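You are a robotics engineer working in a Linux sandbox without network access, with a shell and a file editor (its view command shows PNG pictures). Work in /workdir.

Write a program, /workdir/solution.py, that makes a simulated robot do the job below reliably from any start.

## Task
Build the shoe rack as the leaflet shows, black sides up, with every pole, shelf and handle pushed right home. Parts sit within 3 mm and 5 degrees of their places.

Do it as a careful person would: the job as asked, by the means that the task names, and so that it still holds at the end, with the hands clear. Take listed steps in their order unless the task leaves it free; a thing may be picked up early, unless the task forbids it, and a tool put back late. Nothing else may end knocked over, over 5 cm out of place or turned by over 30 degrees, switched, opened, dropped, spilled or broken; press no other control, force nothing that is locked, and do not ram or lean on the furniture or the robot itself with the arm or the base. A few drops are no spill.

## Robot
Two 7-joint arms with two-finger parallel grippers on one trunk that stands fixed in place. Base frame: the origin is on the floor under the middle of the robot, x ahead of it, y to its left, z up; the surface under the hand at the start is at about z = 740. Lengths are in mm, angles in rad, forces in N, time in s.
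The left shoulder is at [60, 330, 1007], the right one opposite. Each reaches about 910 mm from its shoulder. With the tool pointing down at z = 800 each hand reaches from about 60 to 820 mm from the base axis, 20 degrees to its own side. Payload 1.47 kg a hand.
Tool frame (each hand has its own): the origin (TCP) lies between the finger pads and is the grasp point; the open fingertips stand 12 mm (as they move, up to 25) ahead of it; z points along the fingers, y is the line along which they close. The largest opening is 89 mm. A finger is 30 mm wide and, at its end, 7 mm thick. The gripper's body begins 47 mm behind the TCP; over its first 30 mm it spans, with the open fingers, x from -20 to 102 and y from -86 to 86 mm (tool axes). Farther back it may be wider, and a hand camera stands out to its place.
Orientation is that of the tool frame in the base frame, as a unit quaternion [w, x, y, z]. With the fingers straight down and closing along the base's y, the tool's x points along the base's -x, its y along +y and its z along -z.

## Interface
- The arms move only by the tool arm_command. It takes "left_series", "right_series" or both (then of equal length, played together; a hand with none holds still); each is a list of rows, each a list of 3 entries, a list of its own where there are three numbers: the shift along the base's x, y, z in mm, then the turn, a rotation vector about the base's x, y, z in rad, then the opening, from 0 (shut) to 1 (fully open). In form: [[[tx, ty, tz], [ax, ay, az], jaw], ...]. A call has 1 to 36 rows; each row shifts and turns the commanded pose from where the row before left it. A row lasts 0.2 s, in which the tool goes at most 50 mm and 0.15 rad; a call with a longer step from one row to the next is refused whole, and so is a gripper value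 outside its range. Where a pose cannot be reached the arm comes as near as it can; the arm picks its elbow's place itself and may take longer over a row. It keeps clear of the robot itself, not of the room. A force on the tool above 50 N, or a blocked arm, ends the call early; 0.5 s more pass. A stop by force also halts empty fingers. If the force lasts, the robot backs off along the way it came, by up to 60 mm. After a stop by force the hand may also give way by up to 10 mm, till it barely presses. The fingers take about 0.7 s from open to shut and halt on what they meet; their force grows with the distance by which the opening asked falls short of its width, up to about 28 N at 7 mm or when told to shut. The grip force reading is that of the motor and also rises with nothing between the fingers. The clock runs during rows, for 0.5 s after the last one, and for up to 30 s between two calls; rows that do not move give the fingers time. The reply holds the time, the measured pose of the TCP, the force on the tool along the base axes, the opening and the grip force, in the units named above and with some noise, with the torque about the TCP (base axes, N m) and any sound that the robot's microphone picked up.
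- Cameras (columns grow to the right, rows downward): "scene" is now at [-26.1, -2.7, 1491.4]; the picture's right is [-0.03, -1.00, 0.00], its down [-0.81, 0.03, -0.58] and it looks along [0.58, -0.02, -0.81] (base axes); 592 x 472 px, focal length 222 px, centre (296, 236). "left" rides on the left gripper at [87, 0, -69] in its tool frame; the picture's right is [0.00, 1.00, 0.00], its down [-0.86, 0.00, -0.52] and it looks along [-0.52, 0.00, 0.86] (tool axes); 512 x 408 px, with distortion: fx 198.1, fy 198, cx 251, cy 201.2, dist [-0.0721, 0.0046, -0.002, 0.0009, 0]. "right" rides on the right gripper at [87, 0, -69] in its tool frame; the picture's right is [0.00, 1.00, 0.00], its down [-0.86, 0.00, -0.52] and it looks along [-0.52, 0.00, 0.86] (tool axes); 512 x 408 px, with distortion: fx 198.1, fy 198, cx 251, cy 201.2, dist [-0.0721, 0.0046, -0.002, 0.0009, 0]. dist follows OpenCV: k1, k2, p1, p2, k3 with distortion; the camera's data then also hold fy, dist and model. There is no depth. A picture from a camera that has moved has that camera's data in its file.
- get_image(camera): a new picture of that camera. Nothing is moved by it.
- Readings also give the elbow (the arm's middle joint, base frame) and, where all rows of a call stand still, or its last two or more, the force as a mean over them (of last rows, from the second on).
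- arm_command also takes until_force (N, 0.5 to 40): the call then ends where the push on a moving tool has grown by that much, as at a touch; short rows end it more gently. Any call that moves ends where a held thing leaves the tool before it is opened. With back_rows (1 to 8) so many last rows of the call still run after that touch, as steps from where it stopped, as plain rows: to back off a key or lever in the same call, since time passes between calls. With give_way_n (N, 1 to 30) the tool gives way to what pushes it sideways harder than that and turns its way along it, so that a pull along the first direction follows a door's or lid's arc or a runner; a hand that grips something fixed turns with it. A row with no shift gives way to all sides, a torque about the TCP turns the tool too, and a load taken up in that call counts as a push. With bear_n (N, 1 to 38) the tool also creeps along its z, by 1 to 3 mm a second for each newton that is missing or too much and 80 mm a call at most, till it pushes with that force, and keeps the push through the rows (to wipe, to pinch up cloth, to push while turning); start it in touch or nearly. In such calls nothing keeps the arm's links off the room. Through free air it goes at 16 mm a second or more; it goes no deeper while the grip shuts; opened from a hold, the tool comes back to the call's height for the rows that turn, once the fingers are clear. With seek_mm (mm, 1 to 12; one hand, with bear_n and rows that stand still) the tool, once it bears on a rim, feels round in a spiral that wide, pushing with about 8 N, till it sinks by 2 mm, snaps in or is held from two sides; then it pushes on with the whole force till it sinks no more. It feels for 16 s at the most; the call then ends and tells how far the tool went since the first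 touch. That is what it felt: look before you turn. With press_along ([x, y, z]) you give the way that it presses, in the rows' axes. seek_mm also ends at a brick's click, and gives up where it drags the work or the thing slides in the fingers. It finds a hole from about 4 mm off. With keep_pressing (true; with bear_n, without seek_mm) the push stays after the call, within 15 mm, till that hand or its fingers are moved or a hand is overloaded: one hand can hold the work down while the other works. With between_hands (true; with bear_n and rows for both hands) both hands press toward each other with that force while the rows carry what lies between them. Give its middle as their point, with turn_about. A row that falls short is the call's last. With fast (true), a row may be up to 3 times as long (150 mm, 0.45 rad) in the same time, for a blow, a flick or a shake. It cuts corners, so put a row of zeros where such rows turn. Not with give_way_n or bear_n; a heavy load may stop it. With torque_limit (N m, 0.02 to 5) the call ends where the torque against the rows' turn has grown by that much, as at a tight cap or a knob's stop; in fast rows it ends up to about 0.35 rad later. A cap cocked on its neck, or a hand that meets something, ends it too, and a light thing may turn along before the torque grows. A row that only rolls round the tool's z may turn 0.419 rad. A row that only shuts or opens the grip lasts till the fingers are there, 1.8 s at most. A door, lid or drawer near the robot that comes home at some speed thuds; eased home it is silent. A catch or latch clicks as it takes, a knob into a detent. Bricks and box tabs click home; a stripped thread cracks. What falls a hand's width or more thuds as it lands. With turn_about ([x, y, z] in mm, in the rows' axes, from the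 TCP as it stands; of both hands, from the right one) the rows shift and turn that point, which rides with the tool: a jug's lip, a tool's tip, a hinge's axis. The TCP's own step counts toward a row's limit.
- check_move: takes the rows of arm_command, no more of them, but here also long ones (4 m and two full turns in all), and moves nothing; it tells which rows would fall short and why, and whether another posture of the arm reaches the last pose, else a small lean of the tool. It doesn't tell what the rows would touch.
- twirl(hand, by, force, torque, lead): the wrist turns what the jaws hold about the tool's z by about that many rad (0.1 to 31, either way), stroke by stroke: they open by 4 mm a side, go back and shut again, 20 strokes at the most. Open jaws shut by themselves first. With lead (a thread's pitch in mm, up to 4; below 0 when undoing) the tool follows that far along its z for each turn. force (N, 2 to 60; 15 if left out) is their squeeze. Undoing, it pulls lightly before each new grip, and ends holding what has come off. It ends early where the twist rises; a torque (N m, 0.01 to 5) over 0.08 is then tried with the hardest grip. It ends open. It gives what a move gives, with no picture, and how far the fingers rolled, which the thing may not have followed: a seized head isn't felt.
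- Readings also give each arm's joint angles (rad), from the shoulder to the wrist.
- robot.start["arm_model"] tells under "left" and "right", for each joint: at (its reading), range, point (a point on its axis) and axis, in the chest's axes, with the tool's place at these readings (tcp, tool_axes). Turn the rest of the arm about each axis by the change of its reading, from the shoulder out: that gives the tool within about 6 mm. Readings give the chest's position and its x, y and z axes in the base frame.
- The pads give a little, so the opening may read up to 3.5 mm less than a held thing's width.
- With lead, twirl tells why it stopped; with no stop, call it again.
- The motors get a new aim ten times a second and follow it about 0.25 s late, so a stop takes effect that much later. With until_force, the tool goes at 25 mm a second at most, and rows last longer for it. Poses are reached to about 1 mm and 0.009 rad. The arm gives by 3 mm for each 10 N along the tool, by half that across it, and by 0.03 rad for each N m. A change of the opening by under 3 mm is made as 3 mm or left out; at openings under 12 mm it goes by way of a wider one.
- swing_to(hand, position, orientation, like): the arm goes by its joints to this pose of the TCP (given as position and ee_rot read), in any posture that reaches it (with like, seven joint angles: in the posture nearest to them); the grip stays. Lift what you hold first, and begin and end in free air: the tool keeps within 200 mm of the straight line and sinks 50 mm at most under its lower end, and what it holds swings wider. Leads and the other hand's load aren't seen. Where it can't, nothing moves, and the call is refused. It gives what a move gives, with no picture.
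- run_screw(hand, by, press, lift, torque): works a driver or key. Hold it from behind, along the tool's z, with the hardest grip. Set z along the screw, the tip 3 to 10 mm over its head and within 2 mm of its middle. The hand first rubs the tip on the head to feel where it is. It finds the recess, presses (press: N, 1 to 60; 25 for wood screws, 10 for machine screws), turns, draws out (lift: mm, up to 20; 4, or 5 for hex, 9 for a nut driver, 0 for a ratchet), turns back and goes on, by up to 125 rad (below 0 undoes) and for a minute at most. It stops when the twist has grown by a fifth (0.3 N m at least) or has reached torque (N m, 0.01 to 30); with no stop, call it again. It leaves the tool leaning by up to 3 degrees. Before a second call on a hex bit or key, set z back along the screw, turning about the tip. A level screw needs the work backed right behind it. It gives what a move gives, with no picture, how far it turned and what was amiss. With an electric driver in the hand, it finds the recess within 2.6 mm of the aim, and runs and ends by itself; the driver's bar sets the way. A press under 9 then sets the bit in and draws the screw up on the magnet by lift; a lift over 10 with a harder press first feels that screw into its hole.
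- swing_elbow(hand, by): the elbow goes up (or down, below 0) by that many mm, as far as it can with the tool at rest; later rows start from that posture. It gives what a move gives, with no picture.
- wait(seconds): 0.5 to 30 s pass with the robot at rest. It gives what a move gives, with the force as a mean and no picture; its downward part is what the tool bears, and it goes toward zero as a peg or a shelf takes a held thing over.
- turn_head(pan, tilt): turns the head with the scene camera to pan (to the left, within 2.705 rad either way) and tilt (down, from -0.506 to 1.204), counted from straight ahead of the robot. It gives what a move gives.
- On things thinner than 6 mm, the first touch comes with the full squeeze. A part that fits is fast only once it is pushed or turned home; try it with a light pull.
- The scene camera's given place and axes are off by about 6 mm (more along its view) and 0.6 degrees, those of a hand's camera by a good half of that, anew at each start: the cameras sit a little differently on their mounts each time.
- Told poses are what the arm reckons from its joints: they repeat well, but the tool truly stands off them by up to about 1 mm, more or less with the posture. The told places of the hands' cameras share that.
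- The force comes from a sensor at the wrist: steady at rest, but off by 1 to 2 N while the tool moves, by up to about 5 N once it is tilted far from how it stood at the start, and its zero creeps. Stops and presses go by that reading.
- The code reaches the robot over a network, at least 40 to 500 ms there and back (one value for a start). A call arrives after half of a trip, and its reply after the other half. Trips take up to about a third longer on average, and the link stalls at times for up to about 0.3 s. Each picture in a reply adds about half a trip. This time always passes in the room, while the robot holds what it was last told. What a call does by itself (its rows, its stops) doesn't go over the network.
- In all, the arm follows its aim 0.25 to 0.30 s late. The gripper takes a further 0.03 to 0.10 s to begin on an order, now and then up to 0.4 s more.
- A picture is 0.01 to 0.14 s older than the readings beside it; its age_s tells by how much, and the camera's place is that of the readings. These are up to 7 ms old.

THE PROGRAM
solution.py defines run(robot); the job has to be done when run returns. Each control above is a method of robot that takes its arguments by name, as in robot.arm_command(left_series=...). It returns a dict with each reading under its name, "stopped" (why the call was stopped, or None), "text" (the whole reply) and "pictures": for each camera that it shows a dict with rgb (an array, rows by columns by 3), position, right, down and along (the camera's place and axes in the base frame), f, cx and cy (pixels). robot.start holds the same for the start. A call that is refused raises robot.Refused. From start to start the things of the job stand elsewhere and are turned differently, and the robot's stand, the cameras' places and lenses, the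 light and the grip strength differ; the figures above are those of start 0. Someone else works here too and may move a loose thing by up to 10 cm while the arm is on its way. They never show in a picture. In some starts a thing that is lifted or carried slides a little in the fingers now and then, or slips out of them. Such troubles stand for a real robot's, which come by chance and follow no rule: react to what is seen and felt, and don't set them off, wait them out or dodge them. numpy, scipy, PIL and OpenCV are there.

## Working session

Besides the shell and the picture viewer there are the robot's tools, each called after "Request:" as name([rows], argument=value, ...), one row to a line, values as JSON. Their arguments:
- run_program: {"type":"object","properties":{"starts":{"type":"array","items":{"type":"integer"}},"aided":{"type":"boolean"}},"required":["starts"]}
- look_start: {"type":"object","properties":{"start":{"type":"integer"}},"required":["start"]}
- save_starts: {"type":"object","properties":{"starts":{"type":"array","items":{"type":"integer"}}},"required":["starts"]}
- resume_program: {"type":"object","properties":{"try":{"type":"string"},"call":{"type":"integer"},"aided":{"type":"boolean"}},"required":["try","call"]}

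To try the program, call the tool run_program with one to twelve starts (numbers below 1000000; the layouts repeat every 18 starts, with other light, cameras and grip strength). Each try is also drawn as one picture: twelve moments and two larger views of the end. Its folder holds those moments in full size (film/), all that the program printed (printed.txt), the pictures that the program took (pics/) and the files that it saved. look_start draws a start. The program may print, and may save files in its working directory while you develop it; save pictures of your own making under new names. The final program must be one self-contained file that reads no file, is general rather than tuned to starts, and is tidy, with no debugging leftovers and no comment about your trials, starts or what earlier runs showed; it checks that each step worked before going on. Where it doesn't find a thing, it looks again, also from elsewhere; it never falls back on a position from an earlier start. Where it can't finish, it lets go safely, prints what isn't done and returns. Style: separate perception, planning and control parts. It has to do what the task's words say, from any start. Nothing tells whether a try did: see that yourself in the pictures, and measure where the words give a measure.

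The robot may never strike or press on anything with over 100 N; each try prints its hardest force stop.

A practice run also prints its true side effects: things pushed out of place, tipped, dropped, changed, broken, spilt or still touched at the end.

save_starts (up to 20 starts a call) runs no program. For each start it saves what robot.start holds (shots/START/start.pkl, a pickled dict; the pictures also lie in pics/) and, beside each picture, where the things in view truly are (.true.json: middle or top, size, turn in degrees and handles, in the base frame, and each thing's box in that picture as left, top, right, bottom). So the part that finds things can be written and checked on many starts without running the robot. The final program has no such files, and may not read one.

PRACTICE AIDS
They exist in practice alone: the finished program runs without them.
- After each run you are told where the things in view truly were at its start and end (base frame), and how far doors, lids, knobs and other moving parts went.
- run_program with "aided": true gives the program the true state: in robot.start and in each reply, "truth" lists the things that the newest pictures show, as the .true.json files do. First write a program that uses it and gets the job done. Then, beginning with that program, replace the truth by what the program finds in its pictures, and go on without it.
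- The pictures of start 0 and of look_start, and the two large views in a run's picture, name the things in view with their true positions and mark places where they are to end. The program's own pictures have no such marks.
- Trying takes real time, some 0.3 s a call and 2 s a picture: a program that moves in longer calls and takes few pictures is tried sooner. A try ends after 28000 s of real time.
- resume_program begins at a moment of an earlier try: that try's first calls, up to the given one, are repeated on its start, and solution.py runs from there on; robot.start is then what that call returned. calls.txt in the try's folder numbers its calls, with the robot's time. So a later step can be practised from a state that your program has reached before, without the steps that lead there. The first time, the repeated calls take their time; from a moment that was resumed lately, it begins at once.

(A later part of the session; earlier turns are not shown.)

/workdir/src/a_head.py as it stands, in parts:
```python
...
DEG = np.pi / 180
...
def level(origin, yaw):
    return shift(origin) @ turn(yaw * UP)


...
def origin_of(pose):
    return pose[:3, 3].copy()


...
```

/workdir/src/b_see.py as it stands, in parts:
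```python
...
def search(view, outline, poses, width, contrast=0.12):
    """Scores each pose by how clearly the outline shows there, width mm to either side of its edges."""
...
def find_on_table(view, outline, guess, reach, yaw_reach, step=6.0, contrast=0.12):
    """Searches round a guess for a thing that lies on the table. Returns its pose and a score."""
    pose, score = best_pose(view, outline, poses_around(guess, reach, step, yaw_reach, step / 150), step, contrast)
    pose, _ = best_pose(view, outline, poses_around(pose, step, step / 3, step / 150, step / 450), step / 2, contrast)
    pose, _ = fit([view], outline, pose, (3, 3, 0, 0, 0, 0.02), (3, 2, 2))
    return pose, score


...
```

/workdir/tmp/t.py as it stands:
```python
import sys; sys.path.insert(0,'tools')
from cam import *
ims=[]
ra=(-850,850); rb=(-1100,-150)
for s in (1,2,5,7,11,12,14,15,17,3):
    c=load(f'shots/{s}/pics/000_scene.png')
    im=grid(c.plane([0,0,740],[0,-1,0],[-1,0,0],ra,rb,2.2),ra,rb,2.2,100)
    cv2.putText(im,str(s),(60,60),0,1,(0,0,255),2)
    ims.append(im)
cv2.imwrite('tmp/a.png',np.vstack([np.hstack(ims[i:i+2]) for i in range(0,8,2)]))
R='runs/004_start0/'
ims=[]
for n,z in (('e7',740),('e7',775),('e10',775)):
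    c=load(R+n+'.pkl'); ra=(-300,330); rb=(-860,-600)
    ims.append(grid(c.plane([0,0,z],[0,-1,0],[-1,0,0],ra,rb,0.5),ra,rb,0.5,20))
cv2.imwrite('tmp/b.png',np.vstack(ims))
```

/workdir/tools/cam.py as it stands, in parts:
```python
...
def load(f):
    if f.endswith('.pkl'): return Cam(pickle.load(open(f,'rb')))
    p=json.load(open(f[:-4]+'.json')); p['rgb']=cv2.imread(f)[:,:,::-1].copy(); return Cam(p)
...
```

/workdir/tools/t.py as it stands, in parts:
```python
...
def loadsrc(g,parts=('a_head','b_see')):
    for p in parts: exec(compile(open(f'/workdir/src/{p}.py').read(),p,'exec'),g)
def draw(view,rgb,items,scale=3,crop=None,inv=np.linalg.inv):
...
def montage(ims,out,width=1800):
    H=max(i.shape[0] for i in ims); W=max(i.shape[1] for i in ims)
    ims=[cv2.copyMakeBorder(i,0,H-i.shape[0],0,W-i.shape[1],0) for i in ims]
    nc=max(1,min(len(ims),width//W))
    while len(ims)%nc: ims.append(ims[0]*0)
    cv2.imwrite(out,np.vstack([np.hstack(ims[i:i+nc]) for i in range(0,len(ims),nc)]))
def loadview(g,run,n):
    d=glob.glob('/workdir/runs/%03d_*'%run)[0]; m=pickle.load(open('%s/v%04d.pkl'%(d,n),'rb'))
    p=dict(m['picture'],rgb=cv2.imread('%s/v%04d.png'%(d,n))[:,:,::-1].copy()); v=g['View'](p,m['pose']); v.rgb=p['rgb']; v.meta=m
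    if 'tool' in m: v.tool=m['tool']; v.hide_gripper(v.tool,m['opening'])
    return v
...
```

```bash
cd /workdir && cat src/c_plan.py src/d_move.py
```

```text
# ======================================================================================
# Planning
# ======================================================================================

UPPER_ARM, FOREARM = 297.7, 351.1
WRIST_BACK, WRIST_ASIDE = 247.0, 76.0
EASY_STRETCH, FULL_STRETCH = 600.0, 636.0
CAMERA_IN_TOOL = np.array([87.0, 0.0, -69.0])


class Layout:
    """Where the parts are believed to be, and what of the rack stands."""

    def __init__(self):
        self.rack = None          # pose of the base shelf
        self.block = None
        self.full_holes = list(range(8))
        self.spare_shelves, self.stands, self.handles = {}, {}, {}
        self.full_slots = {hand: [-1, 1] for hand in HANDS}
        self.top_level = 0
        self.rack_poles, self.rack_panels, self.rack_handles = [], [], []

    def shelf(self, storey):
        return self.rack @ shift(0, 0, storey * TIER)

    def socket(self, storey, signs):
        return place(self.shelf(storey), corner(*signs))

    def pole_top(self, storey, signs):
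        return self.socket(storey, signs) + (POLE_LENGTH - SOCKET_DEPTH) * UP

    def rack_end(self, storey, side):
        """The pose midway between the mouths of the two sockets at one end of a shelf."""
        return self.shelf(storey) @ shift(0, side * HALF_LENGTH, SHELF_HEIGHT)

    def hole_floor(self, hole):
        return place(self.block, (0, (3.5 - hole) * HOLE_PITCH, BLOCK_FLOOR))

    def slot(self, hand, slot):
        """The pose of the middle of a panel's top edge; slot 1 is the one further from the rack."""
        return self.stands[hand] @ shift(0, slot * SIDE[hand] * PANEL_PITCH / 2, STAND_SIZE[2] + PANEL_HEIGHT)

    def boxes(self):
        """Everything that is in the way, by name: the pose of its foot's middle, and its size."""
        pole = (2 * POLE_RADIUS + 4, 2 * POLE_RADIUS + 4, POLE_LENGTH)
        shelf = (2 * HALF_SPAN + 17, 2 * HALF_LENGTH + 17, SHELF_HEIGHT)
        panel = (2 * (HALF_SPAN + SLEEVE_RADIUS), 2 * SLEEVE_RADIUS, PANEL_HEIGHT)
        boxes = {"table": (shift(600, 0, TABLE_Z - 40), (860, 1800, 40))}
        if self.rack is None:
            return boxes
        boxes["block"] = (self.block, BLOCK_SIZE)
        boxes.update({("hole", hole): (shift(self.hole_floor(hole)), pole) for hole in self.full_holes})
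        boxes.update({("spare", hand): (pose, shelf) for hand, pose in self.spare_shelves.items()})
        for hand, slots in self.full_slots.items():
            boxes.update({("slot", hand, slot): (self.slot(hand, slot) @ shift(-PANEL_HEIGHT * UP), panel) for slot in slots})
        boxes.update({("shelf", storey): (self.shelf(storey), shelf) for storey in range(self.top_level + 1)})
        for storey, signs in self.rack_poles:
            boxes["pole", storey, signs] = (shift(self.pole_top(storey, signs) - POLE_LENGTH * UP), pole)
        boxes.update({("panel", storey, side): (self.rack_end(storey, side), panel) for storey, side in self.rack_panels})
        boxes.update({("handle", side): (self.rack_end(2, side), panel[:2] + (62,)) for side in self.rack_handles})
        return boxes


def tool_pose(tcp, heading, tilt):
    """Fingers down, the camera toward heading; with tilt the fingers lean that way too."""
    ahead = np.array([np.cos(heading), np.sin(heading), 0])
    return frame(tcp, np.sin(tilt) * ahead - np.cos(tilt) * UP, np.cos(tilt) * ahead + np.sin(tilt) * UP)


def viewing_pose(target, heading, tilt, distance, off_axis=22 * DEG):
    """The tool pose from which the hand's camera sees target, that far off the fingers' direction."""
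    sight = CAMERA_IN_TOOL + distance * np.array([-np.sin(off_axis), 0, np.cos(off_axis)])
    return tool_pose(target, heading, tilt) @ shift(-sight)


def hand_balls(opening):
    """Balls (x, y, z, radius) in the tool frame that cover the gripper and its camera."""
    tip, gap = fingertip_reach(opening), opening / 2
    balls = [(92, 0, -78, 20), (70, 0, -120, 12), (0, 0, -195, 41), (0, 0, -247, 48), (0, 0, -68, 25)]
    for s in (1, -1):
        balls += [(x, s * (gap + 3.5), tip - 5, 5) for x in (-10, 10)]
        balls += [(x, s * (gap + 6), tip - 22, 8) for x in (-8, 8)]
        balls += [(0, s * (gap + 9), tip - 42, 14), (0, s * (gap + 26), -48, 14), (0, s * (46 + 0.6 * gap), -52, 13)]
        balls += [(0, s * 27, -70, 26), (0, s * 20, -110, 32), (0, s * 10, -150, 39)]
    return np.array(balls, float)


def rod_balls(a, b, radius):
    points = spaced(a, b, max(2 * radius, 20))
    return np.column_stack([points, np.full(len(points), radius)])


class Planner:
    """Chooses among hand poses and ways by how well the arm reaches and keeps clear."""

    def __init__(self, robot, layout):
        self.layout = layout
        chest = np.array(robot.start["chest position"])
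        self.shoulder = {hand: chest + robot.start["arm_model"][hand]["point"][0] for hand in HANDS}

    def bearing(self, hand, point):
        """The direction from the shoulder to a point, seen from above."""
        offset = point - self.shoulder[hand]
        return np.arctan2(offset[1], offset[0])

    def wrists(self, hand, poses):
        along = poses[..., :3, 2]
        back = poses[..., :3, 3] - WRIST_BACK * along
        home = self.shoulder[hand] - back
        return back + WRIST_ASIDE * unit(home - along * np.sum(home * along, axis=-1, keepdims=True))

    def stretch(self, hand, poses):
        return np.linalg.norm(self.wrists(hand, poses) - self.shoulder[hand], axis=-1)

    def elbow_droop(self, hand, pose, elbow):
        """How far the elbow is under the highest place that it can have with the hand at this pose."""
        line = unit(self.wrists(hand, pose) - self.shoulder[hand])
        arm = elbow - self.shoulder[hand]
        bulge = arm - line * (arm @ line)
        return np.linalg.norm(bulge) * np.hypot(line[0], line[1]) - bulge[2]

    def balls(self, hand, poses, opening, load=None):
        """For each pose, balls that cover the hand, what it holds, the wrist and the forearm."""
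        local = hand_balls(opening) if load is None else np.vstack([hand_balls(opening), load])
        centres = np.einsum("nij,kj->nki", poses[:, :3, :3], local[:, :3]) + poses[:, None, :3, 3]
        wrists = self.wrists(hand, poses)
        home = unit(self.shoulder[hand] - wrists)
        rise = unit(UP - home * home[:, 2:])
        span = self.stretch(hand, poses)[:, None]
        angle = np.arccos(np.clip((FOREARM ** 2 + span ** 2 - UPPER_ARM ** 2) / (2 * FOREARM * span), -1, 1)) + 0.15
        lengths = np.array([0, 60, 120, 180, 240, 300])[None, :, None]
        arm = wrists[:, None] + lengths * (np.cos(angle) * home + np.sin(angle) * rise)[:, None]
        return np.concatenate([centres, arm], axis=1), np.concatenate([local[:, 3], [56, 50, 48, 48, 52, 56]])

    def gaps(self, hand, poses, opening, load=None, ignore=()):
        """For each pose, the least distance between the arm with its load and anything else."""
        centres, radii = self.balls(hand, poses, opening, load)
        least = np.full(len(poses), np.inf)
        for name, (foot, size) in self.layout.boxes().items():
            if name not in ignore:
                outside = np.abs(place(inverse(foot @ shift(0, 0, size[2] / 2)), centres)) - np.divide(size, 2)
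                distance = np.linalg.norm(np.maximum(outside, 0), axis=-1) + np.minimum(outside.max(axis=-1), 0)
                least = np.minimum(least, (distance - radii).min(axis=1))
        return least

    def strain(self, hand, path, opening, load=None, ignore=(), margin=25.0):
        """What speaks against a path: coming near things, and stretching the arm."""
        poses = [path[0]]
        for start, end in zip(path, path[1:]):
            offset, rotation = difference(start, end)
            count = int(max(np.linalg.norm(offset) / 25, np.linalg.norm(rotation) / 0.12)) + 1
            poses += [blend(start, end, (k + 1) / count) for k in range(count)]
        poses = np.array(poses)
        gaps, stretch = self.gaps(hand, poses, opening, load, ignore), self.stretch(hand, poses).max()
        crowding = np.sum(np.maximum(margin - gaps, 0) ** 2) / margin + 100 * max(4 - gaps.min(), 0)
        return crowding + max(stretch - EASY_STRETCH, 0) ** 2 / 30 + 100 * max(stretch - FULL_STRETCH, 0)

    def within_reach(self, hand, pose):
        """The pose, drawn toward the shoulder if the arm would have to stretch for it."""
        for _ in range(3):
            home = unit((self.shoulder[hand] - origin_of(pose)) * (1, 1, 0))
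            pose = shift(home * max(self.stretch(hand, pose) - EASY_STRETCH - 15, 0)) @ pose
        return pose

    def route(self, hand, start, goal, opening, load=None, ignore=()):
        """Poses that lead from start to goal: straight, or up and over."""
        routes = [[goal]]
        for rise in (0, 40, 80, 130, 180, 240):
            height = max(start[2, 3], goal[2, 3]) + rise
            over = [self.within_reach(hand, shift((height - pose[2, 3]) * UP) @ pose) for pose in (start, goal)]
            routes.append(over + [goal])

        def cost(route):
            length = np.linalg.norm(np.diff([origin_of(pose) for pose in [start] + route], axis=0), axis=1).sum()
            return length / 10 + self.strain(hand, [start] + route, opening, load, ignore, margin=45.0)

        return min(routes, key=cost)

    def best_stance(self, hand, point, path_for, opening, tilts, ignore=(), swings=(0, -15, 15, -30, 30, -50, 50, -75, 75)):
        """The heading and tilt for working at a point; path_for gives the poses that they lead to."""
        def cost(stance):
            swing, tilt = stance
            path = path_for(self.bearing(hand, point) + swing * DEG, tilt)
            return abs(swing) / 5 + tilts.index(tilt) * 2 + self.strain(hand, path, opening, None, ignore)

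        swing, tilt = min(itertools.product(swings, tilts), key=cost)
        return self.bearing(hand, point) + swing * DEG, tilt

    def rest(self, hand):
        """A pose off to the hand's side, clear of the rack and of the other arm."""
        y = SIDE[hand] * 400.0 if self.layout.rack is None else self.layout.rack[1, 3] + SIDE[hand] * 440.0
        tcp = np.array([300.0, y, 1180.0])
        return tool_pose(tcp, self.bearing(hand, tcp), 0)


# ======================================================================================
# Control
# ======================================================================================

FULL_OPENING = 89.0
MAX_ROWS = 36


class Arms:
    """Moves the hands. Rows count from the commanded pose, so that pose is tracked as the aim."""

    def __init__(self, robot):
        self.robot = robot
        self.reading = robot.start
        self.aim = {hand: self.pose(hand) for hand in HANDS}
        self.jaw = {hand: 1.0 for hand in HANDS}

    def pose(self, hand):
        w, x, y, z = self.reading[hand + "_ee_rot"]
        return shift(self.reading[hand + "_position"]) @ turn(Rotation.from_quat([x, y, z, w]).as_rotvec())

    def force(self, hand):
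        return np.array(self.reading[hand + "_contact_force"], float)

    def opening(self, hand):
        return self.reading[hand + "_opening"]

    def elbow(self, hand):
        return np.array(self.reading[hand + "_elbow"], float)

    def send(self, hand, rows, **options):
        """Plays rows. Returns False if they were cut short."""
        for first in range(0, len(rows), MAX_ROWS):
            self.reading = self.robot.arm_command(**{hand + "_series": rows[first:first + MAX_ROWS]}, **options)
            if self.reading["stopped"] or "out of reach" in self.reading["text"]:
                self.aim[hand] = self.pose(hand)
                return False
        return True

    def follow(self, hand, path, stride=40.0, twist=0.13, **options):
        """Goes through poses in straight lines, at stride mm a row. Returns False if stopped."""
        rows = []
        for goal in path:
            offset, rotation = difference(self.aim[hand], goal)
            count = int(max(np.linalg.norm(offset) / stride, np.linalg.norm(rotation) / twist)) + 1
            rows += [[(offset / count).tolist(), (rotation / count).tolist(), self.jaw[hand]]] * count
            if goal is not path[-1]:
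                rows.append(self.still(hand))
            self.aim[hand] = goal
        return self.send(hand, rows, **options)

    def still(self, hand):
        return [[0, 0, 0], [0, 0, 0], self.jaw[hand]]

    def travel(self, hand, path, stride=40.0, twist=0.13):
        """Goes through free air, and makes sure that the hand arrives."""
        for _ in range(3):
            self.follow(hand, path, stride, twist)
            offset, rotation = difference(self.pose(hand), path[-1])
            if self.reading["stopped"]:
                raise Mishap(f"the {hand} arm was stopped on its way: {self.reading['stopped']}")
            if np.linalg.norm(offset) < 2 and np.linalg.norm(rotation) < 0.015:
                return
            self.aim[hand], path = self.pose(hand), path[-1:]
        if np.linalg.norm(offset) > 6:
            raise Mishap(f"the {hand} arm did not get to where it was sent")

    def move_by(self, hand, offset, stride=15.0, **options):
        return self.follow(hand, [shift(offset) @ self.aim[hand]], stride, **options)

    def align(self, hand, goal, points, tolerance=0.4):
        """Corrects the hand until these points of the tool frame are where goal would put them."""
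        points = np.atleast_2d(points)
        for _ in range(4):
            placed, wanted = place(self.pose(hand), points), place(goal, points)
            if np.linalg.norm(placed - wanted, axis=1).max() < tolerance:
                return
            rotation = difference(self.pose(hand), goal)[1] * (len(points) > 1)
            fix = shift(np.mean(wanted - placed, axis=0)) @ turn(rotation, placed.mean(axis=0))
            self.follow(hand, [fix @ self.aim[hand]], 10.0)

    def grip(self, hand, opening):
        """Sets the opening in mm (0 grips firmly), and returns the opening read."""
        self.jaw[hand] = min(opening / FULL_OPENING, 1.0)
        self.send(hand, [self.still(hand)] * 3)
        return self.opening(hand)

    def touch(self, hand, offset, force=3.0, stride=2.0):
        """Moves by offset till the hand meets something. Returns whether it did."""
        return not self.move_by(hand, offset, stride, until_force=force)

    def press(self, hand, point, force, lowest, free_force):
        """Pushes a point of the tool frame straight down, till the force or the height is reached.

        The arm gives sideways under load, which is made up for at each step. Returns the point's
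        height and the force at the end, and then takes the load off.
        """
        start = self.pose(hand)
        for _ in range(25):
            pose = self.pose(hand)
            spot, push = place(pose, point), self.force(hand)[2] - free_force[2]
            if push > force - 1.5 or spot[2] < lowest + 0.3:
                break
            sink = np.clip(min((force - push) / 3.0, spot[2] - lowest + 1), 0.8, 5)
            drift = (place(start, point) - spot) * (1, 1, 0)
            fix = shift(drift - sink * UP) @ turn(difference(pose, start)[1], spot)
            if not self.follow(hand, [fix @ self.aim[hand]], 3.0):
                break
        height, push = place(self.pose(hand), point)[2], self.force(hand)[2] - free_force[2]
        self.follow(hand, [self.pose(hand)], 6.0)
        return height, push

    def swing_to(self, hand, pose, bearing):
        """Goes by the joints to a pose with the camera outward, with the elbow right above the arm."""
        x, y, z, w = Rotation.from_matrix(pose[:3, :3]).as_quat()
        upright = [-SIDE[hand] * bearing, -0.5, 0.0, 1.9, 0.0, 1.7, 0.0]
        self.reading = self.robot.swing_to(hand=hand, position=origin_of(pose).tolist(), orientation=[w, x, y, z],
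                                           like=upright)
        self.aim[hand] = self.pose(hand)

    def raise_elbow(self, hand):
        self.reading = self.robot.swing_elbow(hand=hand, by=250)
```

```bash
cd /workdir && cat src/e_job.py src/f_run.py src/dev.py tools/mk.py tools/t.py
```

```text
# ======================================================================================
# The job
# ======================================================================================

POLE_GRIP = 25.0          # how far under its top a pole is held
FINGERTIPS = np.array([0, 0, fingertip_reach(0)])
TRIES = 4


class Builder:
    """Builds the rack in the leaflet's order. Each hand serves its own end of the rack."""

    def __init__(self, robot):
        self.arms = Arms(robot)
        self.cameras = Cameras(robot, self.arms.aim)
        self.layout = Layout()
        self.planner = Planner(robot, self.layout)
        self.loads = {hand: None for hand in HANDS}
        self.at_rest = {hand: False for hand in HANDS}

    def steps(self):
        """The steps as (name, method, arguments)."""
        steps = [("finding the parts", self.survey, ())]
        steps += [(f"checking the {hand} camera", self.calibrate, (hand,)) for hand in HANDS]
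        for storey in (0, 1):
            for hand, x_sign in itertools.product(HANDS, (-1, 1)):
                name = f"{'front' if x_sign < 0 else 'rear'} {hand} pole on shelf {storey + 1}"
                steps.append((name, self.fit_pole, (hand, storey, (x_sign, SIDE[hand]))))
            break
        return steps

    # ---- getting about ----

    def look(self, hand):
        return self.cameras.from_hand(hand, self.arms.pose(hand), self.arms.opening(hand))

    def go(self, hand, goal, ignore=(), stride=40.0):
        route = self.planner.route(hand, self.arms.aim[hand], goal, self.arms.opening(hand), self.loads[hand], ignore)
        self.at_rest[hand] = False
        self.arms.travel(hand, route, stride)
        if self.planner.elbow_droop(hand, goal, self.arms.elbow(hand)) > 15:
            self.arms.raise_elbow(hand)

    def rest(self, hand):
        if self.at_rest[hand]:
            return
        self.go(hand, self.planner.rest(hand))
        self.at_rest[hand] = True

    # ---- finding things ----

    def survey(self):
        for hand in HANDS:
            pose = self.planner.rest(hand)
            self.arms.swing_to(hand, pose, self.planner.bearing(hand, origin_of(pose)))
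        view, layout = self.cameras.overview(), self.layout
        layout.rack, _ = find_on_table(view, cloth_outline, level((500, 0, TABLE_Z), 0), (160, 240), 25 * DEG, 8)
        layout.block, _ = find_on_table(view, block_outline, layout.rack @ shift(240, 0, 0), (120, 200), 35 * DEG, 8, 0.3)
        for hand in HANDS:
            beside = layout.rack @ shift(60, SIDE[hand] * 300, 0)
            layout.stands[hand], _ = find_on_table(view, stand_outline, beside, (200, 100), 25 * DEG, 8, 0.3)
            beyond = layout.rack @ shift(60, SIDE[hand] * 500, 0) @ turn(-SIDE[hand] * 90 * DEG * UP)
            layout.spare_shelves[hand], _ = find_on_table(view, cloth_outline, beyond, (140, 220), 25 * DEG, 8)

    def calibrate(self, hand):
        """Finds how the hand's camera sits, from views of the base shelf's sockets."""
        self.rest(OTHER[hand])
        self.arms.grip(hand, 0)
        layout, sightings = self.layout, []
        for swing, tilt, distance, inward in ((0, 20, 330, 130), (80, 5, 270, 0), (-80, 5, 270, 60),
                                              (-30, 35, 270, 30), (10, 0, 250, 0)):
            target = place(layout.rack_end(0, SIDE[hand]), (0, -SIDE[hand] * inward, 0))
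            heading = self.planner.bearing(hand, target) + SIDE[hand] * swing * DEG
            self.go(hand, viewing_pose(target, heading, tilt * DEG, distance))
            view = self.look(hand)
            found = find_shelf(view, layout.rack, 60 if sightings else 120)
            if found:
                layout.rack, sockets = found
                sightings += [(view.pose, signs, unit((spot - view.eye) @ view.pose[:3, :3])) for signs, spot in sockets.items()]
        step, layout.rack, misfit = solve_mount(sightings, layout.rack)
        self.cameras.mount[hand] = nudge(self.cameras.mount[hand], step)

    # ---- poles ----

    def fit_pole(self, hand, storey, signs):
        self.rest(OTHER[hand])
        held = self.fetch_pole(hand, storey)
        self.insert_pole(hand, storey, signs, held)
        self.press_home(hand, self.layout.pole_top(storey, signs), POLE_RADIUS, [("pole", storey, signs)])

    def fetch_pole(self, hand, storey):
        """Draws a pole from the block. Returns the pose of its tip in the tool frame."""
        layout, arms = self.layout, self.arms
        own = [hole for hole in layout.full_holes if (hole < 4) == (hand == "left")]
        hole = min(own, key=lambda hole: abs(hole - 3.5))
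        arms.grip(hand, 30)
        for _ in range(TRIES):
            spot = layout.hole_floor(hole) + (POLE_LENGTH - POLE_GRIP) * UP

            def approach(heading, tilt):
                return [tool_pose(spot + rise * UP, heading, tilt) for rise in (75, 0)]

            tilts = [tilt * DEG for tilt in (15, 20, 10, 25, 30, 5, 35)]
            stance = self.planner.best_stance(hand, spot, approach, 30, tilts, [("hole", hole)])
            self.go(hand, approach(*stance)[0])
            before = layout.hole_floor(hole)
            layout.block, score = find_on_table(self.look(hand), block_outline, layout.block, 120, 20 * DEG, 6, 0.3)
            moved = layout.hole_floor(hole) - before
            if np.linalg.norm(moved) > 15:
                continue
            hover, grasp = (shift(moved) @ pose for pose in approach(*stance))
            arms.follow(hand, [shift(-20 * UP) @ hover], 20.0)
            if arms.follow(hand, [grasp], 5.0, until_force=5.0):
                arms.align(hand, grasp, np.zeros(3), 0.7)
                if 7 < arms.grip(hand, 0) < 12:
                    gripped_at = arms.pose(hand)[2, 3]
                    layout.full_holes.remove(hole)
                    arms.move_by(hand, (BLOCK_SIZE[2] - BLOCK_FLOOR + 2) * UP, 6.0)
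                    view = self.look(hand)
                    layout.block, _ = find_on_table(view, block_outline, layout.block, 8, 2 * DEG, 4, 0.3)
                    tip = layout.hole_floor(hole) + (arms.pose(hand)[2, 3] - gripped_at) * UP
                    held = inverse(arms.pose(hand)) @ level(tip, stance[0])
                    arms.move_by(hand, 25 * UP)
                    self.loads[hand] = rod_balls(place(held, 5 * UP), np.zeros(3), POLE_RADIUS)
                    return held
                arms.grip(hand, 30)
            arms.travel(hand, [hover], 15.0)
        raise StepFailed("no pole could be taken from the block")

    def insert_pole(self, hand, storey, signs, held):
        layout, arms = self.layout, self.arms
        tilt = np.arccos(-held[2, 2])
        for attempt in range(TRIES):
            socket = layout.socket(storey, signs)

            def above_socket(heading, tilt):
                return [level(socket + rise * UP, heading) @ inverse(held) for rise in (20, -SOCKET_DEPTH)]

            heading, _ = self.planner.best_stance(hand, socket, above_socket, 10, [tilt], swings=(0, -20, 20, -40, 40))
            self.go(hand, level(socket + 25 * UP, heading) @ shift(-45, 0, 0) @ inverse(held))
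            view = self.look(hand)
            sockets = find_sockets(view, layout.shelf(storey), 10, [c for c in CORNERS if (storey, c) not in layout.rack_poles])
            if signs not in sockets:
                continue
            layout.rack = settle_on_sockets(view, layout.shelf(storey), sockets) @ shift(0, 0, -storey * TIER)
            socket = sockets[signs]
            point = origin_of(held)
            hover = level(socket + 4 * UP, heading) @ inverse(held)
            arms.travel(hand, [shift(12 * UP) @ hover, hover], 15.0)
            arms.align(hand, hover, point)
            free = arms.force(hand)
            self.look(hand)
            if arms.touch(hand, -15 * UP, 4.0) and place(arms.pose(hand), point)[2] < socket[2] - 3.5:
                arms.press(hand, point, 20.0, socket[2] - SOCKET_DEPTH, free)
                arms.grip(hand, 26)
                self.loads[hand] = None
                layout.rack_poles.append((storey, signs))
                arms.move_by(hand, (POLE_GRIP + 42) * UP)
                return
            arms.travel(hand, [shift(12 * UP) @ hover], 10.0)
        raise StepFailed("the pole did not go into its socket")

    def press_home(self, hand, top, radius, ignore, force=33.0):
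        """Presses with the shut fingertips on a spot that is at top once the part is home."""
        arms = self.arms
        arms.grip(hand, 0)

        def approach(heading, tilt):
            touching = tool_pose(top - radius * UP, heading, tilt) @ shift(-FINGERTIPS - radius * UP)
            return [shift(rise * UP) @ touching for rise in (22, 0)]

        tilts = [tilt * DEG for tilt in (5, 10, 15, 20)]
        hover, home = approach(*self.planner.best_stance(hand, top, approach, 0, tilts, ignore, swings=(0, -30, 30)))
        self.go(hand, hover, ignore)
        arms.align(hand, hover, FINGERTIPS, 0.7)
        free, wanted = arms.force(hand), place(home, FINGERTIPS)[2]
        arms.touch(hand, -28 * UP, 3.0, 2.5)
        height, push = arms.press(hand, FINGERTIPS, force, wanted - 8, free)
        arms.travel(hand, [hover], 10.0)
        return height - wanted, push


def run(robot):
    builder = Builder(robot)
    for name, method, arguments in builder.steps():
        method(*arguments)

# ---------------------------------------------------------------- development harness
import pickle, os, time, traceback, functools
np.set_printoptions(precision=1, suppress=True, linewidth=200)
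class Spy:
    def __init__(s, robot): s.r=robot; s.n=0; s.start=robot.start; s.Refused=robot.Refused; s.npic=0; s.t=0; s.truth=None
    def __getattr__(s, name):
        f=getattr(s.r,name)
        def g(**kw):
            s.n+=1; r=f(**kw)
            if 'truth' in r: s.truth=r['truth']
            if not T0 and s.truth and name=='get_image': T0.extend(s.truth)
            s.t=r.get('clock',s.t)
            if name!='get_image':
                for l in r['text'].split('\n'):
                    if not l.startswith(('clock','left_','right_','chest','head pan','left joints allow','right joints allow','stops so far')) and 'changed by as much as was asked' not in l: log('  >>',l[:200])
            return r
        return g
SPY=None; T0=[]; LOG=open('log.txt','w')
def log(*a): print('[%d|%.0f]'%(SPY.n,SPY.t),*a,file=LOG,flush=True)
def fmt(v):
    if isinstance(v,np.ndarray) and v.shape==(4,4):
        return '<%.1f %.1f %.1f y%.2f z(%.3f %.3f %.3f)>'%(*v[:3,3],yaw_of(v)/DEG,*v[:3,2])
    if isinstance(v,(tuple,list)): return '('+', '.join(fmt(x) for x in v)+')'
    if isinstance(v,dict): return '{'+', '.join('%s:%s'%(k,fmt(x)) for k,x in v.items())+'}'
    if isinstance(v,(float,np.floating)): return '%.3f'%v
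    if isinstance(v,View): return 'V%s'%getattr(v,'id','')
    if callable(v): return getattr(v,'__name__','f')
    return str(v)
def trace(name,owner=None,args=False,after=None):
    f=getattr(owner,name) if owner else globals()[name]
    @functools.wraps(f)
    def g(*a,**k):
        r=f(*a,**k)
        log(name,fmt(a[1 if owner else 0:]) if args else '','->',fmt(r),after(*a) if after else '')
        return r
    if owner: setattr(owner,name,g)
    else: globals()[name]=g
def swivel(s,hand):
    m=SPY.start['arm_model'][hand]; q=s.reading[hand+'_joint angles']; T=np.eye(4)
    for a,p,at,qq in list(zip(m['axis'],m['point'],m['at'],q))[:4]: T=T@turn(unit(a)*(qq-at),np.array(p))
    S=np.array(m['point'][0]); W=place(T,m['point'][5])-S; E=place(T,m['point'][3])-S; w=unit(W); e=unit(E-w*(E@w)); up=unit(UP-w*w[2])
    return SIDE[hand]*np.arctan2(e@np.cross(up,w),e@up)/DEG
def armstate(s,hand,*a):
    r=s.reading; return '%s at %s F%s T%s o%.1f j3 %.2f j7 %.2f sw%.0f'%(hand,fmt(s.pose(hand)),s.force(hand),r[hand+'_wrist_torque'],s.opening(hand),r[hand+'_joint angles'][2],r[hand+'_joint angles'][6],swivel(s,hand))
for n in [n for n in list(globals()) if n.startswith('find_') and n!='find_socket']+['solve_mount']: trace(n)
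for n in ('travel','align','grip','touch','press','swing_to','raise_elbow'): trace(n,Arms,after=armstate)
trace('best_stance',Planner); trace('press_home',Builder)
_route=Planner.route
def route(s,hand,start,goal,opening,load=None,ignore=()):
    r=_route(s,hand,start,goal,opening,load,ignore); path=[start]+r
    ps=np.array([blend(a,b,k/12) for a,b in zip(path,path[1:]) for k in range(13)])
    log('route',[tuple(np.round(origin_of(p)).astype(int).tolist()) for p in r],'gap %.0f stretch %.0f'%(s.gaps(hand,ps,opening,load,ignore).min(),s.stretch(hand,ps).max())); return r
Planner.route=route
_vinit=View.__init__
def vinit(s,picture,pose=None):
    _vinit(s,picture,pose); s.picture=picture; s.id=SPY.n
View.__init__=vinit
def saveview(v,name,**kw):
    p={k:x for k,x in v.picture.items() if k!='rgb'}
    cv2.imwrite('v%04d.png'%v.id,v.picture['rgb'][:,:,::-1]); pickle.dump(dict(picture=p,pose=v.pose,name=name,truth=SPY.truth,**kw),open('v%04d.pkl'%v.id,'wb')); log('view',v.id,name)
    if SPY.truth and TRUTH: log('   truth',' '.join('%s%s|%s,%s'%(t['name'].split()[1][:2],[int(c) for c in t['centre']],t['yaw'],t['tilt']) for t in SPY.truth if t['name'].split()[1] in TRUTH and not any(u['name']==t['name'] and np.linalg.norm(np.subtract(u['centre'],t['centre']))<4 for u in T0)))
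_fh=Cameras.from_hand; _ov=Cameras.overview
def fh(s,hand,tool,opening):
    v=_fh(s,hand,tool,opening); saveview(v,hand,tool=tool,opening=opening); return v
def ov(s):
    v=_ov(s); saveview(v,'scene'); return v
Cameras.from_hand=fh; Cameras.overview=ov
def getstate(b):
    return dict(layout=b.layout.__dict__,aim=b.arms.aim,jaw=b.arms.jaw,reading={k:v for k,v in b.arms.reading.items() if k not in('pictures','truth')},
      cameras={k:v for k,v in b.cameras.__dict__.items() if k!='robot'},own={k:v for k,v in b.__dict__.items() if k not in('arms','cameras','layout','planner','robot','steps')},n=SPY.n)
def run(robot):
    global SPY
    SPY=Spy(robot); first=0
    if RESUME:
        st=pickle.load(open(RESUME,'rb')); SPY.start=st['start']; first=st['step']; SPY.n=st['n']
    b=Builder(SPY)
    if RESUME:
        b.layout.__dict__.update(st['layout']); b.arms.aim=st['aim']; b.arms.jaw=st['jaw']; b.arms.reading=st['reading']; b.cameras.__dict__.update(st['cameras']); b.__dict__.update(st['own'])
    t0=time.process_time(); steps=b.steps()
    def wrap(i,name,method):
        def g(*a):
            if not os.path.exists('s%02d.pkl'%i): pickle.dump(dict(getstate(b),start=SPY.start,step=i),open('s%02d.pkl'%i,'wb'))
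            log('=====',i,name)
            try: return method(*a)
            except Exception as e:
                log('EXC',traceback.format_exc()[-900:] if not isinstance(e,(Mishap,StepFailed)) else repr(e)); print('step',i,name,'call',SPY.n,repr(e)[:150]); raise
        return g
    todo=[(name,wrap(i,name,m),a) for i,(name,m,a) in enumerate(steps)][first:STOP]
    b.steps=lambda: todo
    if hasattr(b,'build'): b.build()
    else:
        try:
            for name,m,a in todo: m(*a)
        except Exception: pass
    pickle.dump(dict(getstate(b),start=SPY.start,step=first+len(todo)),open('s%02d.pkl'%(first+len(todo)),'wb'))
    print('calls',SPY.n,'clock',SPY.t,'cpu %.0f'%(time.process_time()-t0))
#!/usr/bin/env python3
"""mk.py final | mk.py [resume=RUN:STEP] [stop=N] [truth=pole,shelf]"""
import sys,pickle,glob,types
src=''.join(open(f'/workdir/src/{p}.py').read() for p in ('a_head','b_see','c_plan','d_move','e_job','f_run'))
if 'final' not in sys.argv:
    o=dict(a.split('=') for a in sys.argv[1:]); res=None
    if 'resume' in o:
        r,s=o['resume'].split(':'); d=glob.glob('/workdir/runs/%03d_*'%int(r))[0]; res='%s/s%02d.pkl'%(d,int(s))
        print('try',d.split('/')[-1],'call',pickle.load(open(res,'rb'))['n'])
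    src+='\nRESUME=%r\nSTOP=%s\nTRUTH=%r\n'%(res,o.get('stop','None'),o.get('truth','').split(',') if 'truth' in o else None)+open('/workdir/src/dev.py').read()
    if 'extra' in o: src+=open(o['extra']).read()
open('/workdir/solution.py','w').write(src)
compile(src,'solution.py','exec')
import sys,pickle,glob,time,json
import numpy as np, cv2
from scipy.spatial.transform import Rotation
def loadsrc(g,parts=('a_head','b_see')):
    for p in parts: exec(compile(open(f'/workdir/src/{p}.py').read(),p,'exec'),g)
def draw(view,rgb,items,scale=3,crop=None,inv=np.linalg.inv):
    im=cv2.resize(rgb[:,:,::-1],None,fx=scale,fy=scale,interpolation=cv2.INTER_CUBIC)
    m=cv2.resize(np.isnan(view.layers[...,0]).astype(np.uint8),None,fx=scale,fy=scale,interpolation=cv2.INTER_NEAREST)
    cs,_=cv2.findContours(m,cv2.RETR_LIST,cv2.CHAIN_APPROX_NONE); cv2.drawContours(im,cs,-1,(255,128,0),1)
    for k,(outline,pose) in enumerate(items):
        T=inv(pose); rows=outline(T[:3,:3]@view.eye+T[:3,3])
        uv=(view.project(rows[:,:3]@pose[:3,:3].T+pose[:3,3])+0.5)*scale-0.5
        for u,v in uv:
            if abs(u)<9999 and abs(v)<9999: cv2.circle(im,(int(u*16),int(v*16)),16,[(0,0,255),(0,255,0),(0,255,255),(255,0,255)][k%4],-1,cv2.LINE_AA,4)
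    if crop: im=im[crop[1]*scale:crop[3]*scale,crop[0]*scale:crop[2]*scale]
    return im
def montage(ims,out,width=1800):
    H=max(i.shape[0] for i in ims); W=max(i.shape[1] for i in ims)
    ims=[cv2.copyMakeBorder(i,0,H-i.shape[0],0,W-i.shape[1],0) for i in ims]
    nc=max(1,min(len(ims),width//W))
    while len(ims)%nc: ims.append(ims[0]*0)
    cv2.imwrite(out,np.vstack([np.hstack(ims[i:i+nc]) for i in range(0,len(ims),nc)]))
def loadview(g,run,n):
    d=glob.glob('/workdir/runs/%03d_*'%run)[0]; m=pickle.load(open('%s/v%04d.pkl'%(d,n),'rb'))
    p=dict(m['picture'],rgb=cv2.imread('%s/v%04d.png'%(d,n))[:,:,::-1].copy()); v=g['View'](p,m['pose']); v.rgb=p['rgb']; v.meta=m
    if 'tool' in m: v.tool=m['tool']; v.hide_gripper(v.tool,m['opening'])
    return v
def loadstate(run,step):
    return pickle.load(open(glob.glob('/workdir/runs/%03d_*'%run)[0]+'/s%02d.pkl'%step,'rb'))
```

```bash
cd /workdir && cat > tmp/a.py <<'E'
import sys; sys.path.insert(0,'tools')
from t import *
loadsrc(globals())
ims=[]
for n in (84,86):
    v=loadview(globals(),13,n)
    good=level((683.1,-70.6,740),4.5*DEG)
    p,s=find_on_table(v,block_outline,good,120,20*DEG,6,0.3)
    print(origin_of(p),s, search(v,block_outline,np.array([good,p]),6,0.3))
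    ims.append(draw(v,v.rgb,[(block_outline,good),(block_outline,p)],scale=2))
montage(ims,'tmp/o.png',2100)
E
python3 tmp/a.py
```

```text
[ 686.18325725 -107.61156226  740.        ] 0.5371294021606445 [0.5086162 0.5399087]
[683.79012605 -71.08778651 740.        ] 0.5354798436164856 [0.53547984 0.53256416]
```

View /workdir/tmp/o.png

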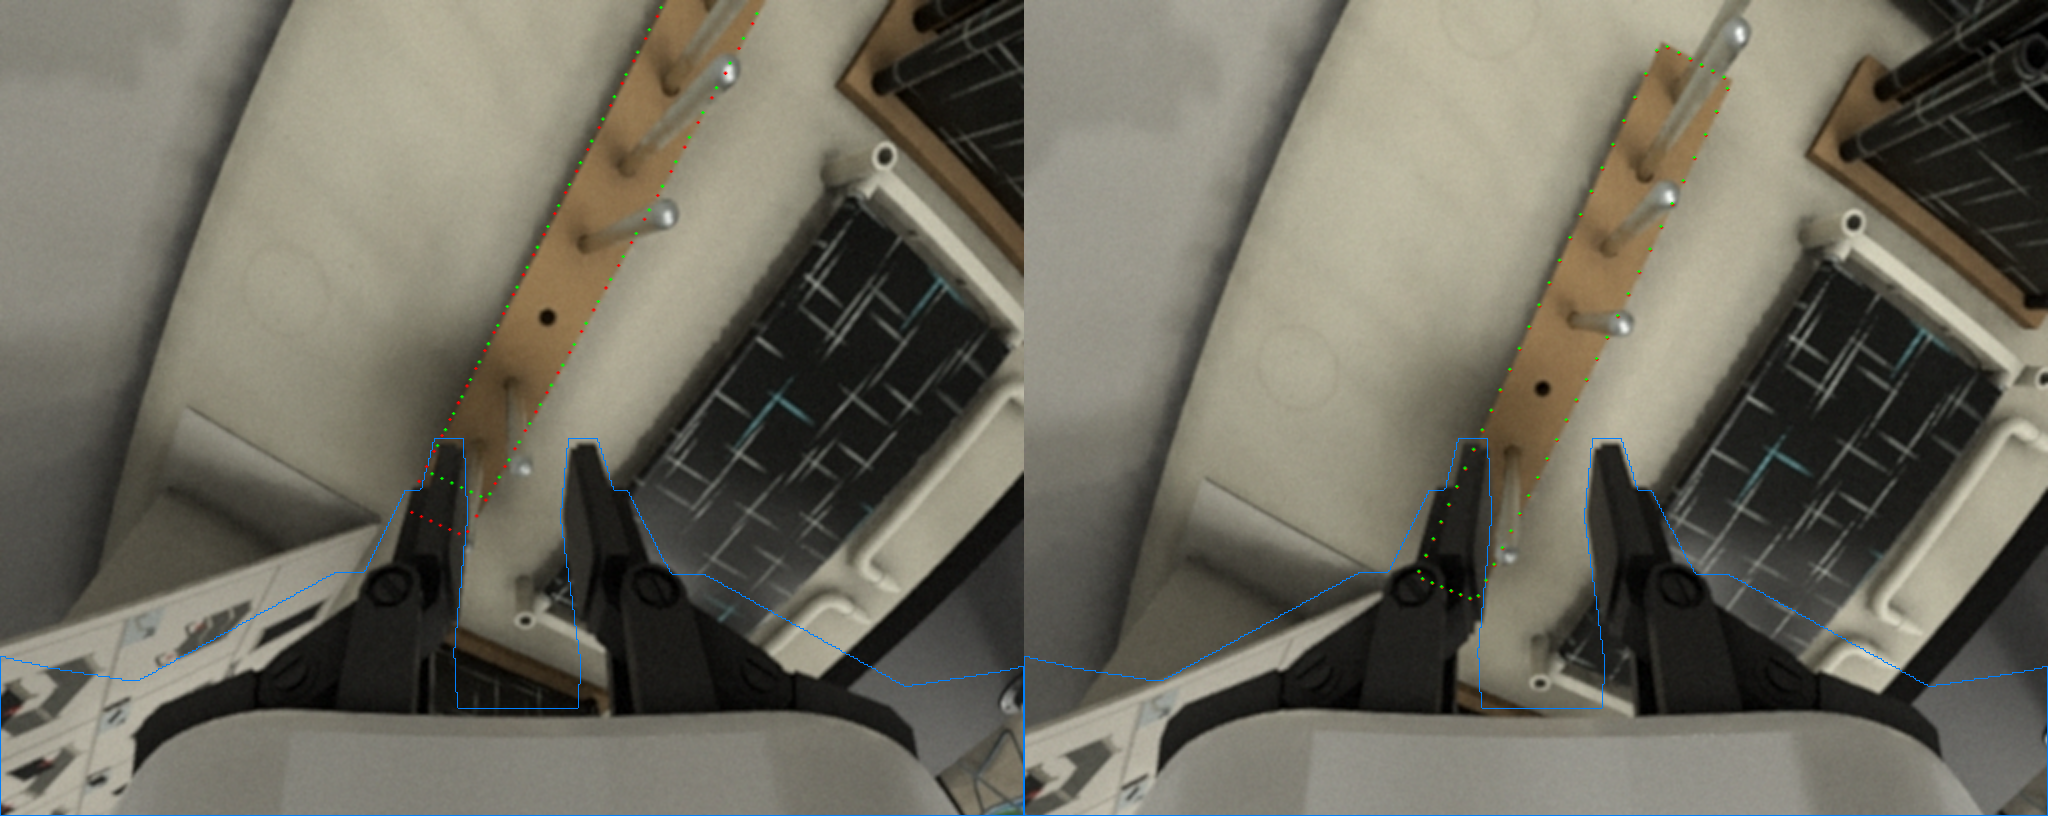

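```bash
cd /workdir && python3 - <<'E'
import json,glob
names=set()
for f in glob.glob('shots/*/pics/*.true.json'):
    d=json.load(open(f))
    for t in (d if isinstance(d,list) else d.get('things',[])): names.add(t['name'])
print(sorted(names))
E
cat runs/013_start0/printed.txt | tail -20; ls runs/013_start0 | head -50; cat tools/layouts.py; cat tools/up.py
```

```text
['cloth shelf', 'rack handle', 'sleeved panel', 'steel pole']
step 4 rear left pole on shelf 1 call 90 StepFailed('no pole could be taken from the block')
calls 90 clock 128.8 cpu 5
calls.txt
film
film.png
log.txt
pics
printed.txt
s00.pkl
s01.pkl
s02.pkl
s03.pkl
s04.pkl
s07.pkl
solution.py
v0003.pkl
v0003.png
v0007.pkl
v0007.png
v0009.pkl
v0009.png
v0012.pkl
v0012.png
v0014.pkl
v0014.png
v0016.pkl
v0016.png
v0020.pkl
v0020.png
v0022.pkl
v0022.png
v0024.pkl
v0024.png
v0026.pkl
v0026.png
v0028.pkl
v0028.png
v0033.pkl
v0033.png
v0039.pkl
v0039.png
v0043.pkl
v0043.png
v0049.pkl
v0049.png
v0084.pkl
v0084.png
v0086.pkl
v0086.png
v0088.pkl
v0088.png
v0090.pkl
import json,glob
for s in range(18):
    th={}
    for c in ['scene','left','right']:
        for t in json.load(open(f'shots/{s}/pics/000_{c}.true.json'))['things']:
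            th[(t['name'],tuple(t['centre']))]=t
    print('--',s)
    for n in sorted(set(k[0] for k in th)):
        L=sorted([t for k,t in th.items() if k[0]==n],key=lambda t:t['centre'][1])
        print(n,set(tuple(t['size']) for t in L),' '.join('(%d,%d,%d|%d,%d)'%(*t['centre'],t['yaw'],t['tilt']) for t in L))
import sys,cv2,numpy as np
# up.py out scale [rot] files...
out=sys.argv[1]; sc=float(sys.argv[2]); ims=[]
for f in sys.argv[3:]:
    crop=None
    if ':' in f: f,c=f.split(':'); crop=[int(v) for v in c.split(',')]
    im=cv2.imread(f)
    if crop: im=im[crop[1]:crop[3],crop[0]:crop[2]]
    if im.shape[1]!=592 or crop: im=im[::-1,::-1] if 'scene' not in f and 'film' not in f else im
    ims.append(cv2.resize(im,None,fx=sc,fy=sc,interpolation=cv2.INTER_CUBIC))
H=max(i.shape[0] for i in ims); W=max(i.shape[1] for i in ims)
ims=[cv2.copyMakeBorder(i,0,H-i.shape[0],0,W-i.shape[1],0) for i in ims]
nc=max(1,min(len(ims),1700//W))
while len(ims)%nc: ims.append(ims[0]*0)
cv2.imwrite(out,np.vstack([np.hstack(ims[i:i+nc]) for i in range(0,len(ims),nc)]))
```

View /workdir/runs/013_start0/v0003.png

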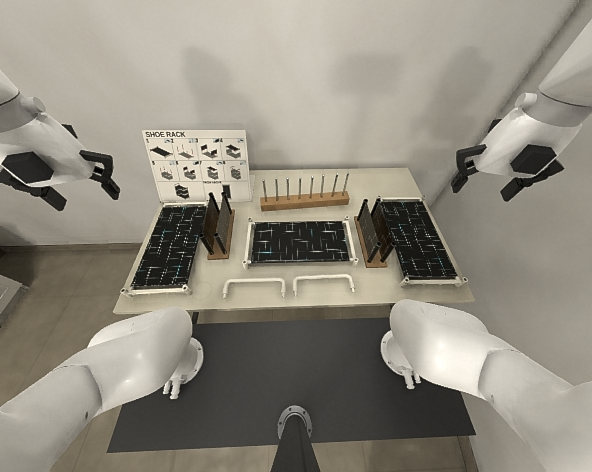

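```bash
cd /workdir && for r in 003 004 005 007 008 009; do echo $r: $(ls runs/${r}_start0/*.png | xargs -n1 basename | tr '\n' ' '); done; sed -n 1,61p tools/explib.py | grep -n "def \|pickle" 
```

```text
003: film.png h0.png leaf0.png leaf1.png p0.png pole0.png scene0.png sh0.png sh1.png
004: e0.png e1.png e10.png e2.png e3.png e4.png e5.png e6.png e7.png e8.png e9.png film.png
005: film.png g0.png g1.png g2.png g785.png g800.png g830.png g900.png
007: a0.png a1.png b0.png b1.png c0.png c1.png d0.png d1.png e0.png e1.png f0.png f1.png film.png g0.png g1.png
008: c0.png c1.png e0.png e1.png f0.png f1.png film.png g0.png g1.png h0.png h1.png
009: film.png hand0.png hand1.png hand2.png p0.png p1.png p1025.png p2.png p3.png p4.png p895.png p925.png p975.png
1:import numpy as np, cv2, pickle, json
4:def rz(a): return Rot.from_rotvec([0,0,np.radians(a)])
5:def ry(a): return Rot.from_rotvec([0,np.radians(a),0])
6:def rx(a): return Rot.from_rotvec([np.radians(a),0,0])
8:    def __init__(s,robot):
14:    def pose(s,h):
16:    def rows(s,h,p,R,step=40,jaw=None):
24:    def cmd(s,verbose=False,**kw):
29:    def extra(s):
32:    def bear(s,h,n,rows=3,**kw):
37:    def go(s,h,p,R=None,step=40,jaw=None,verbose=False,retry=2,**kw):
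47:    def grip(s,h,j):
52:    def pic(s,c,name):
55:        pickle.dump(d,open(name+'.pkl','wb'))
58:def tr(x,names=('cloth shelf',),cam='scene',f=lambda t:True):
```

```bash
cd /workdir && python3 tools/up.py tmp/o.png 1.1 runs/009_start0/{p0,p2,p975,p895,hand0,hand1}.png
```

```text
(no output)
```

View /workdir/tmp/o.png

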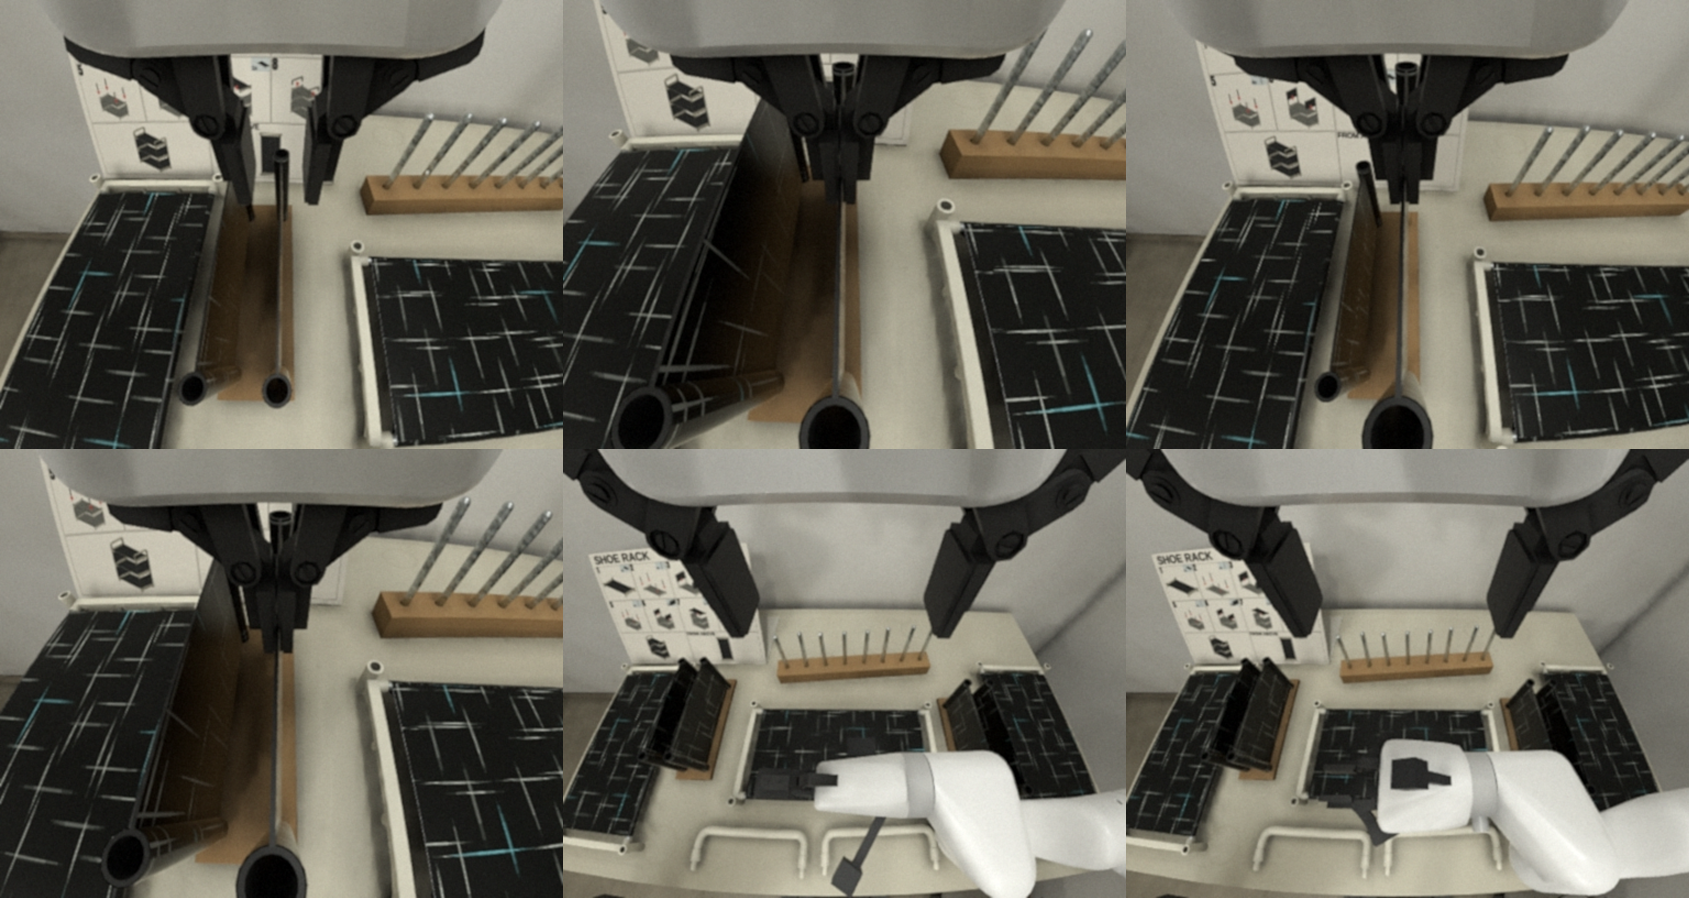

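```bash
cd /workdir && python3 tools/up.py tmp/o.png 1.25 $(for s in 1 2 3 4 5 6 7 8 9 10 11 12 13 14 15 16; do echo shots/$s/pics/000_scene.png:90,100,410,320; done)
```

```text
(no output)
```

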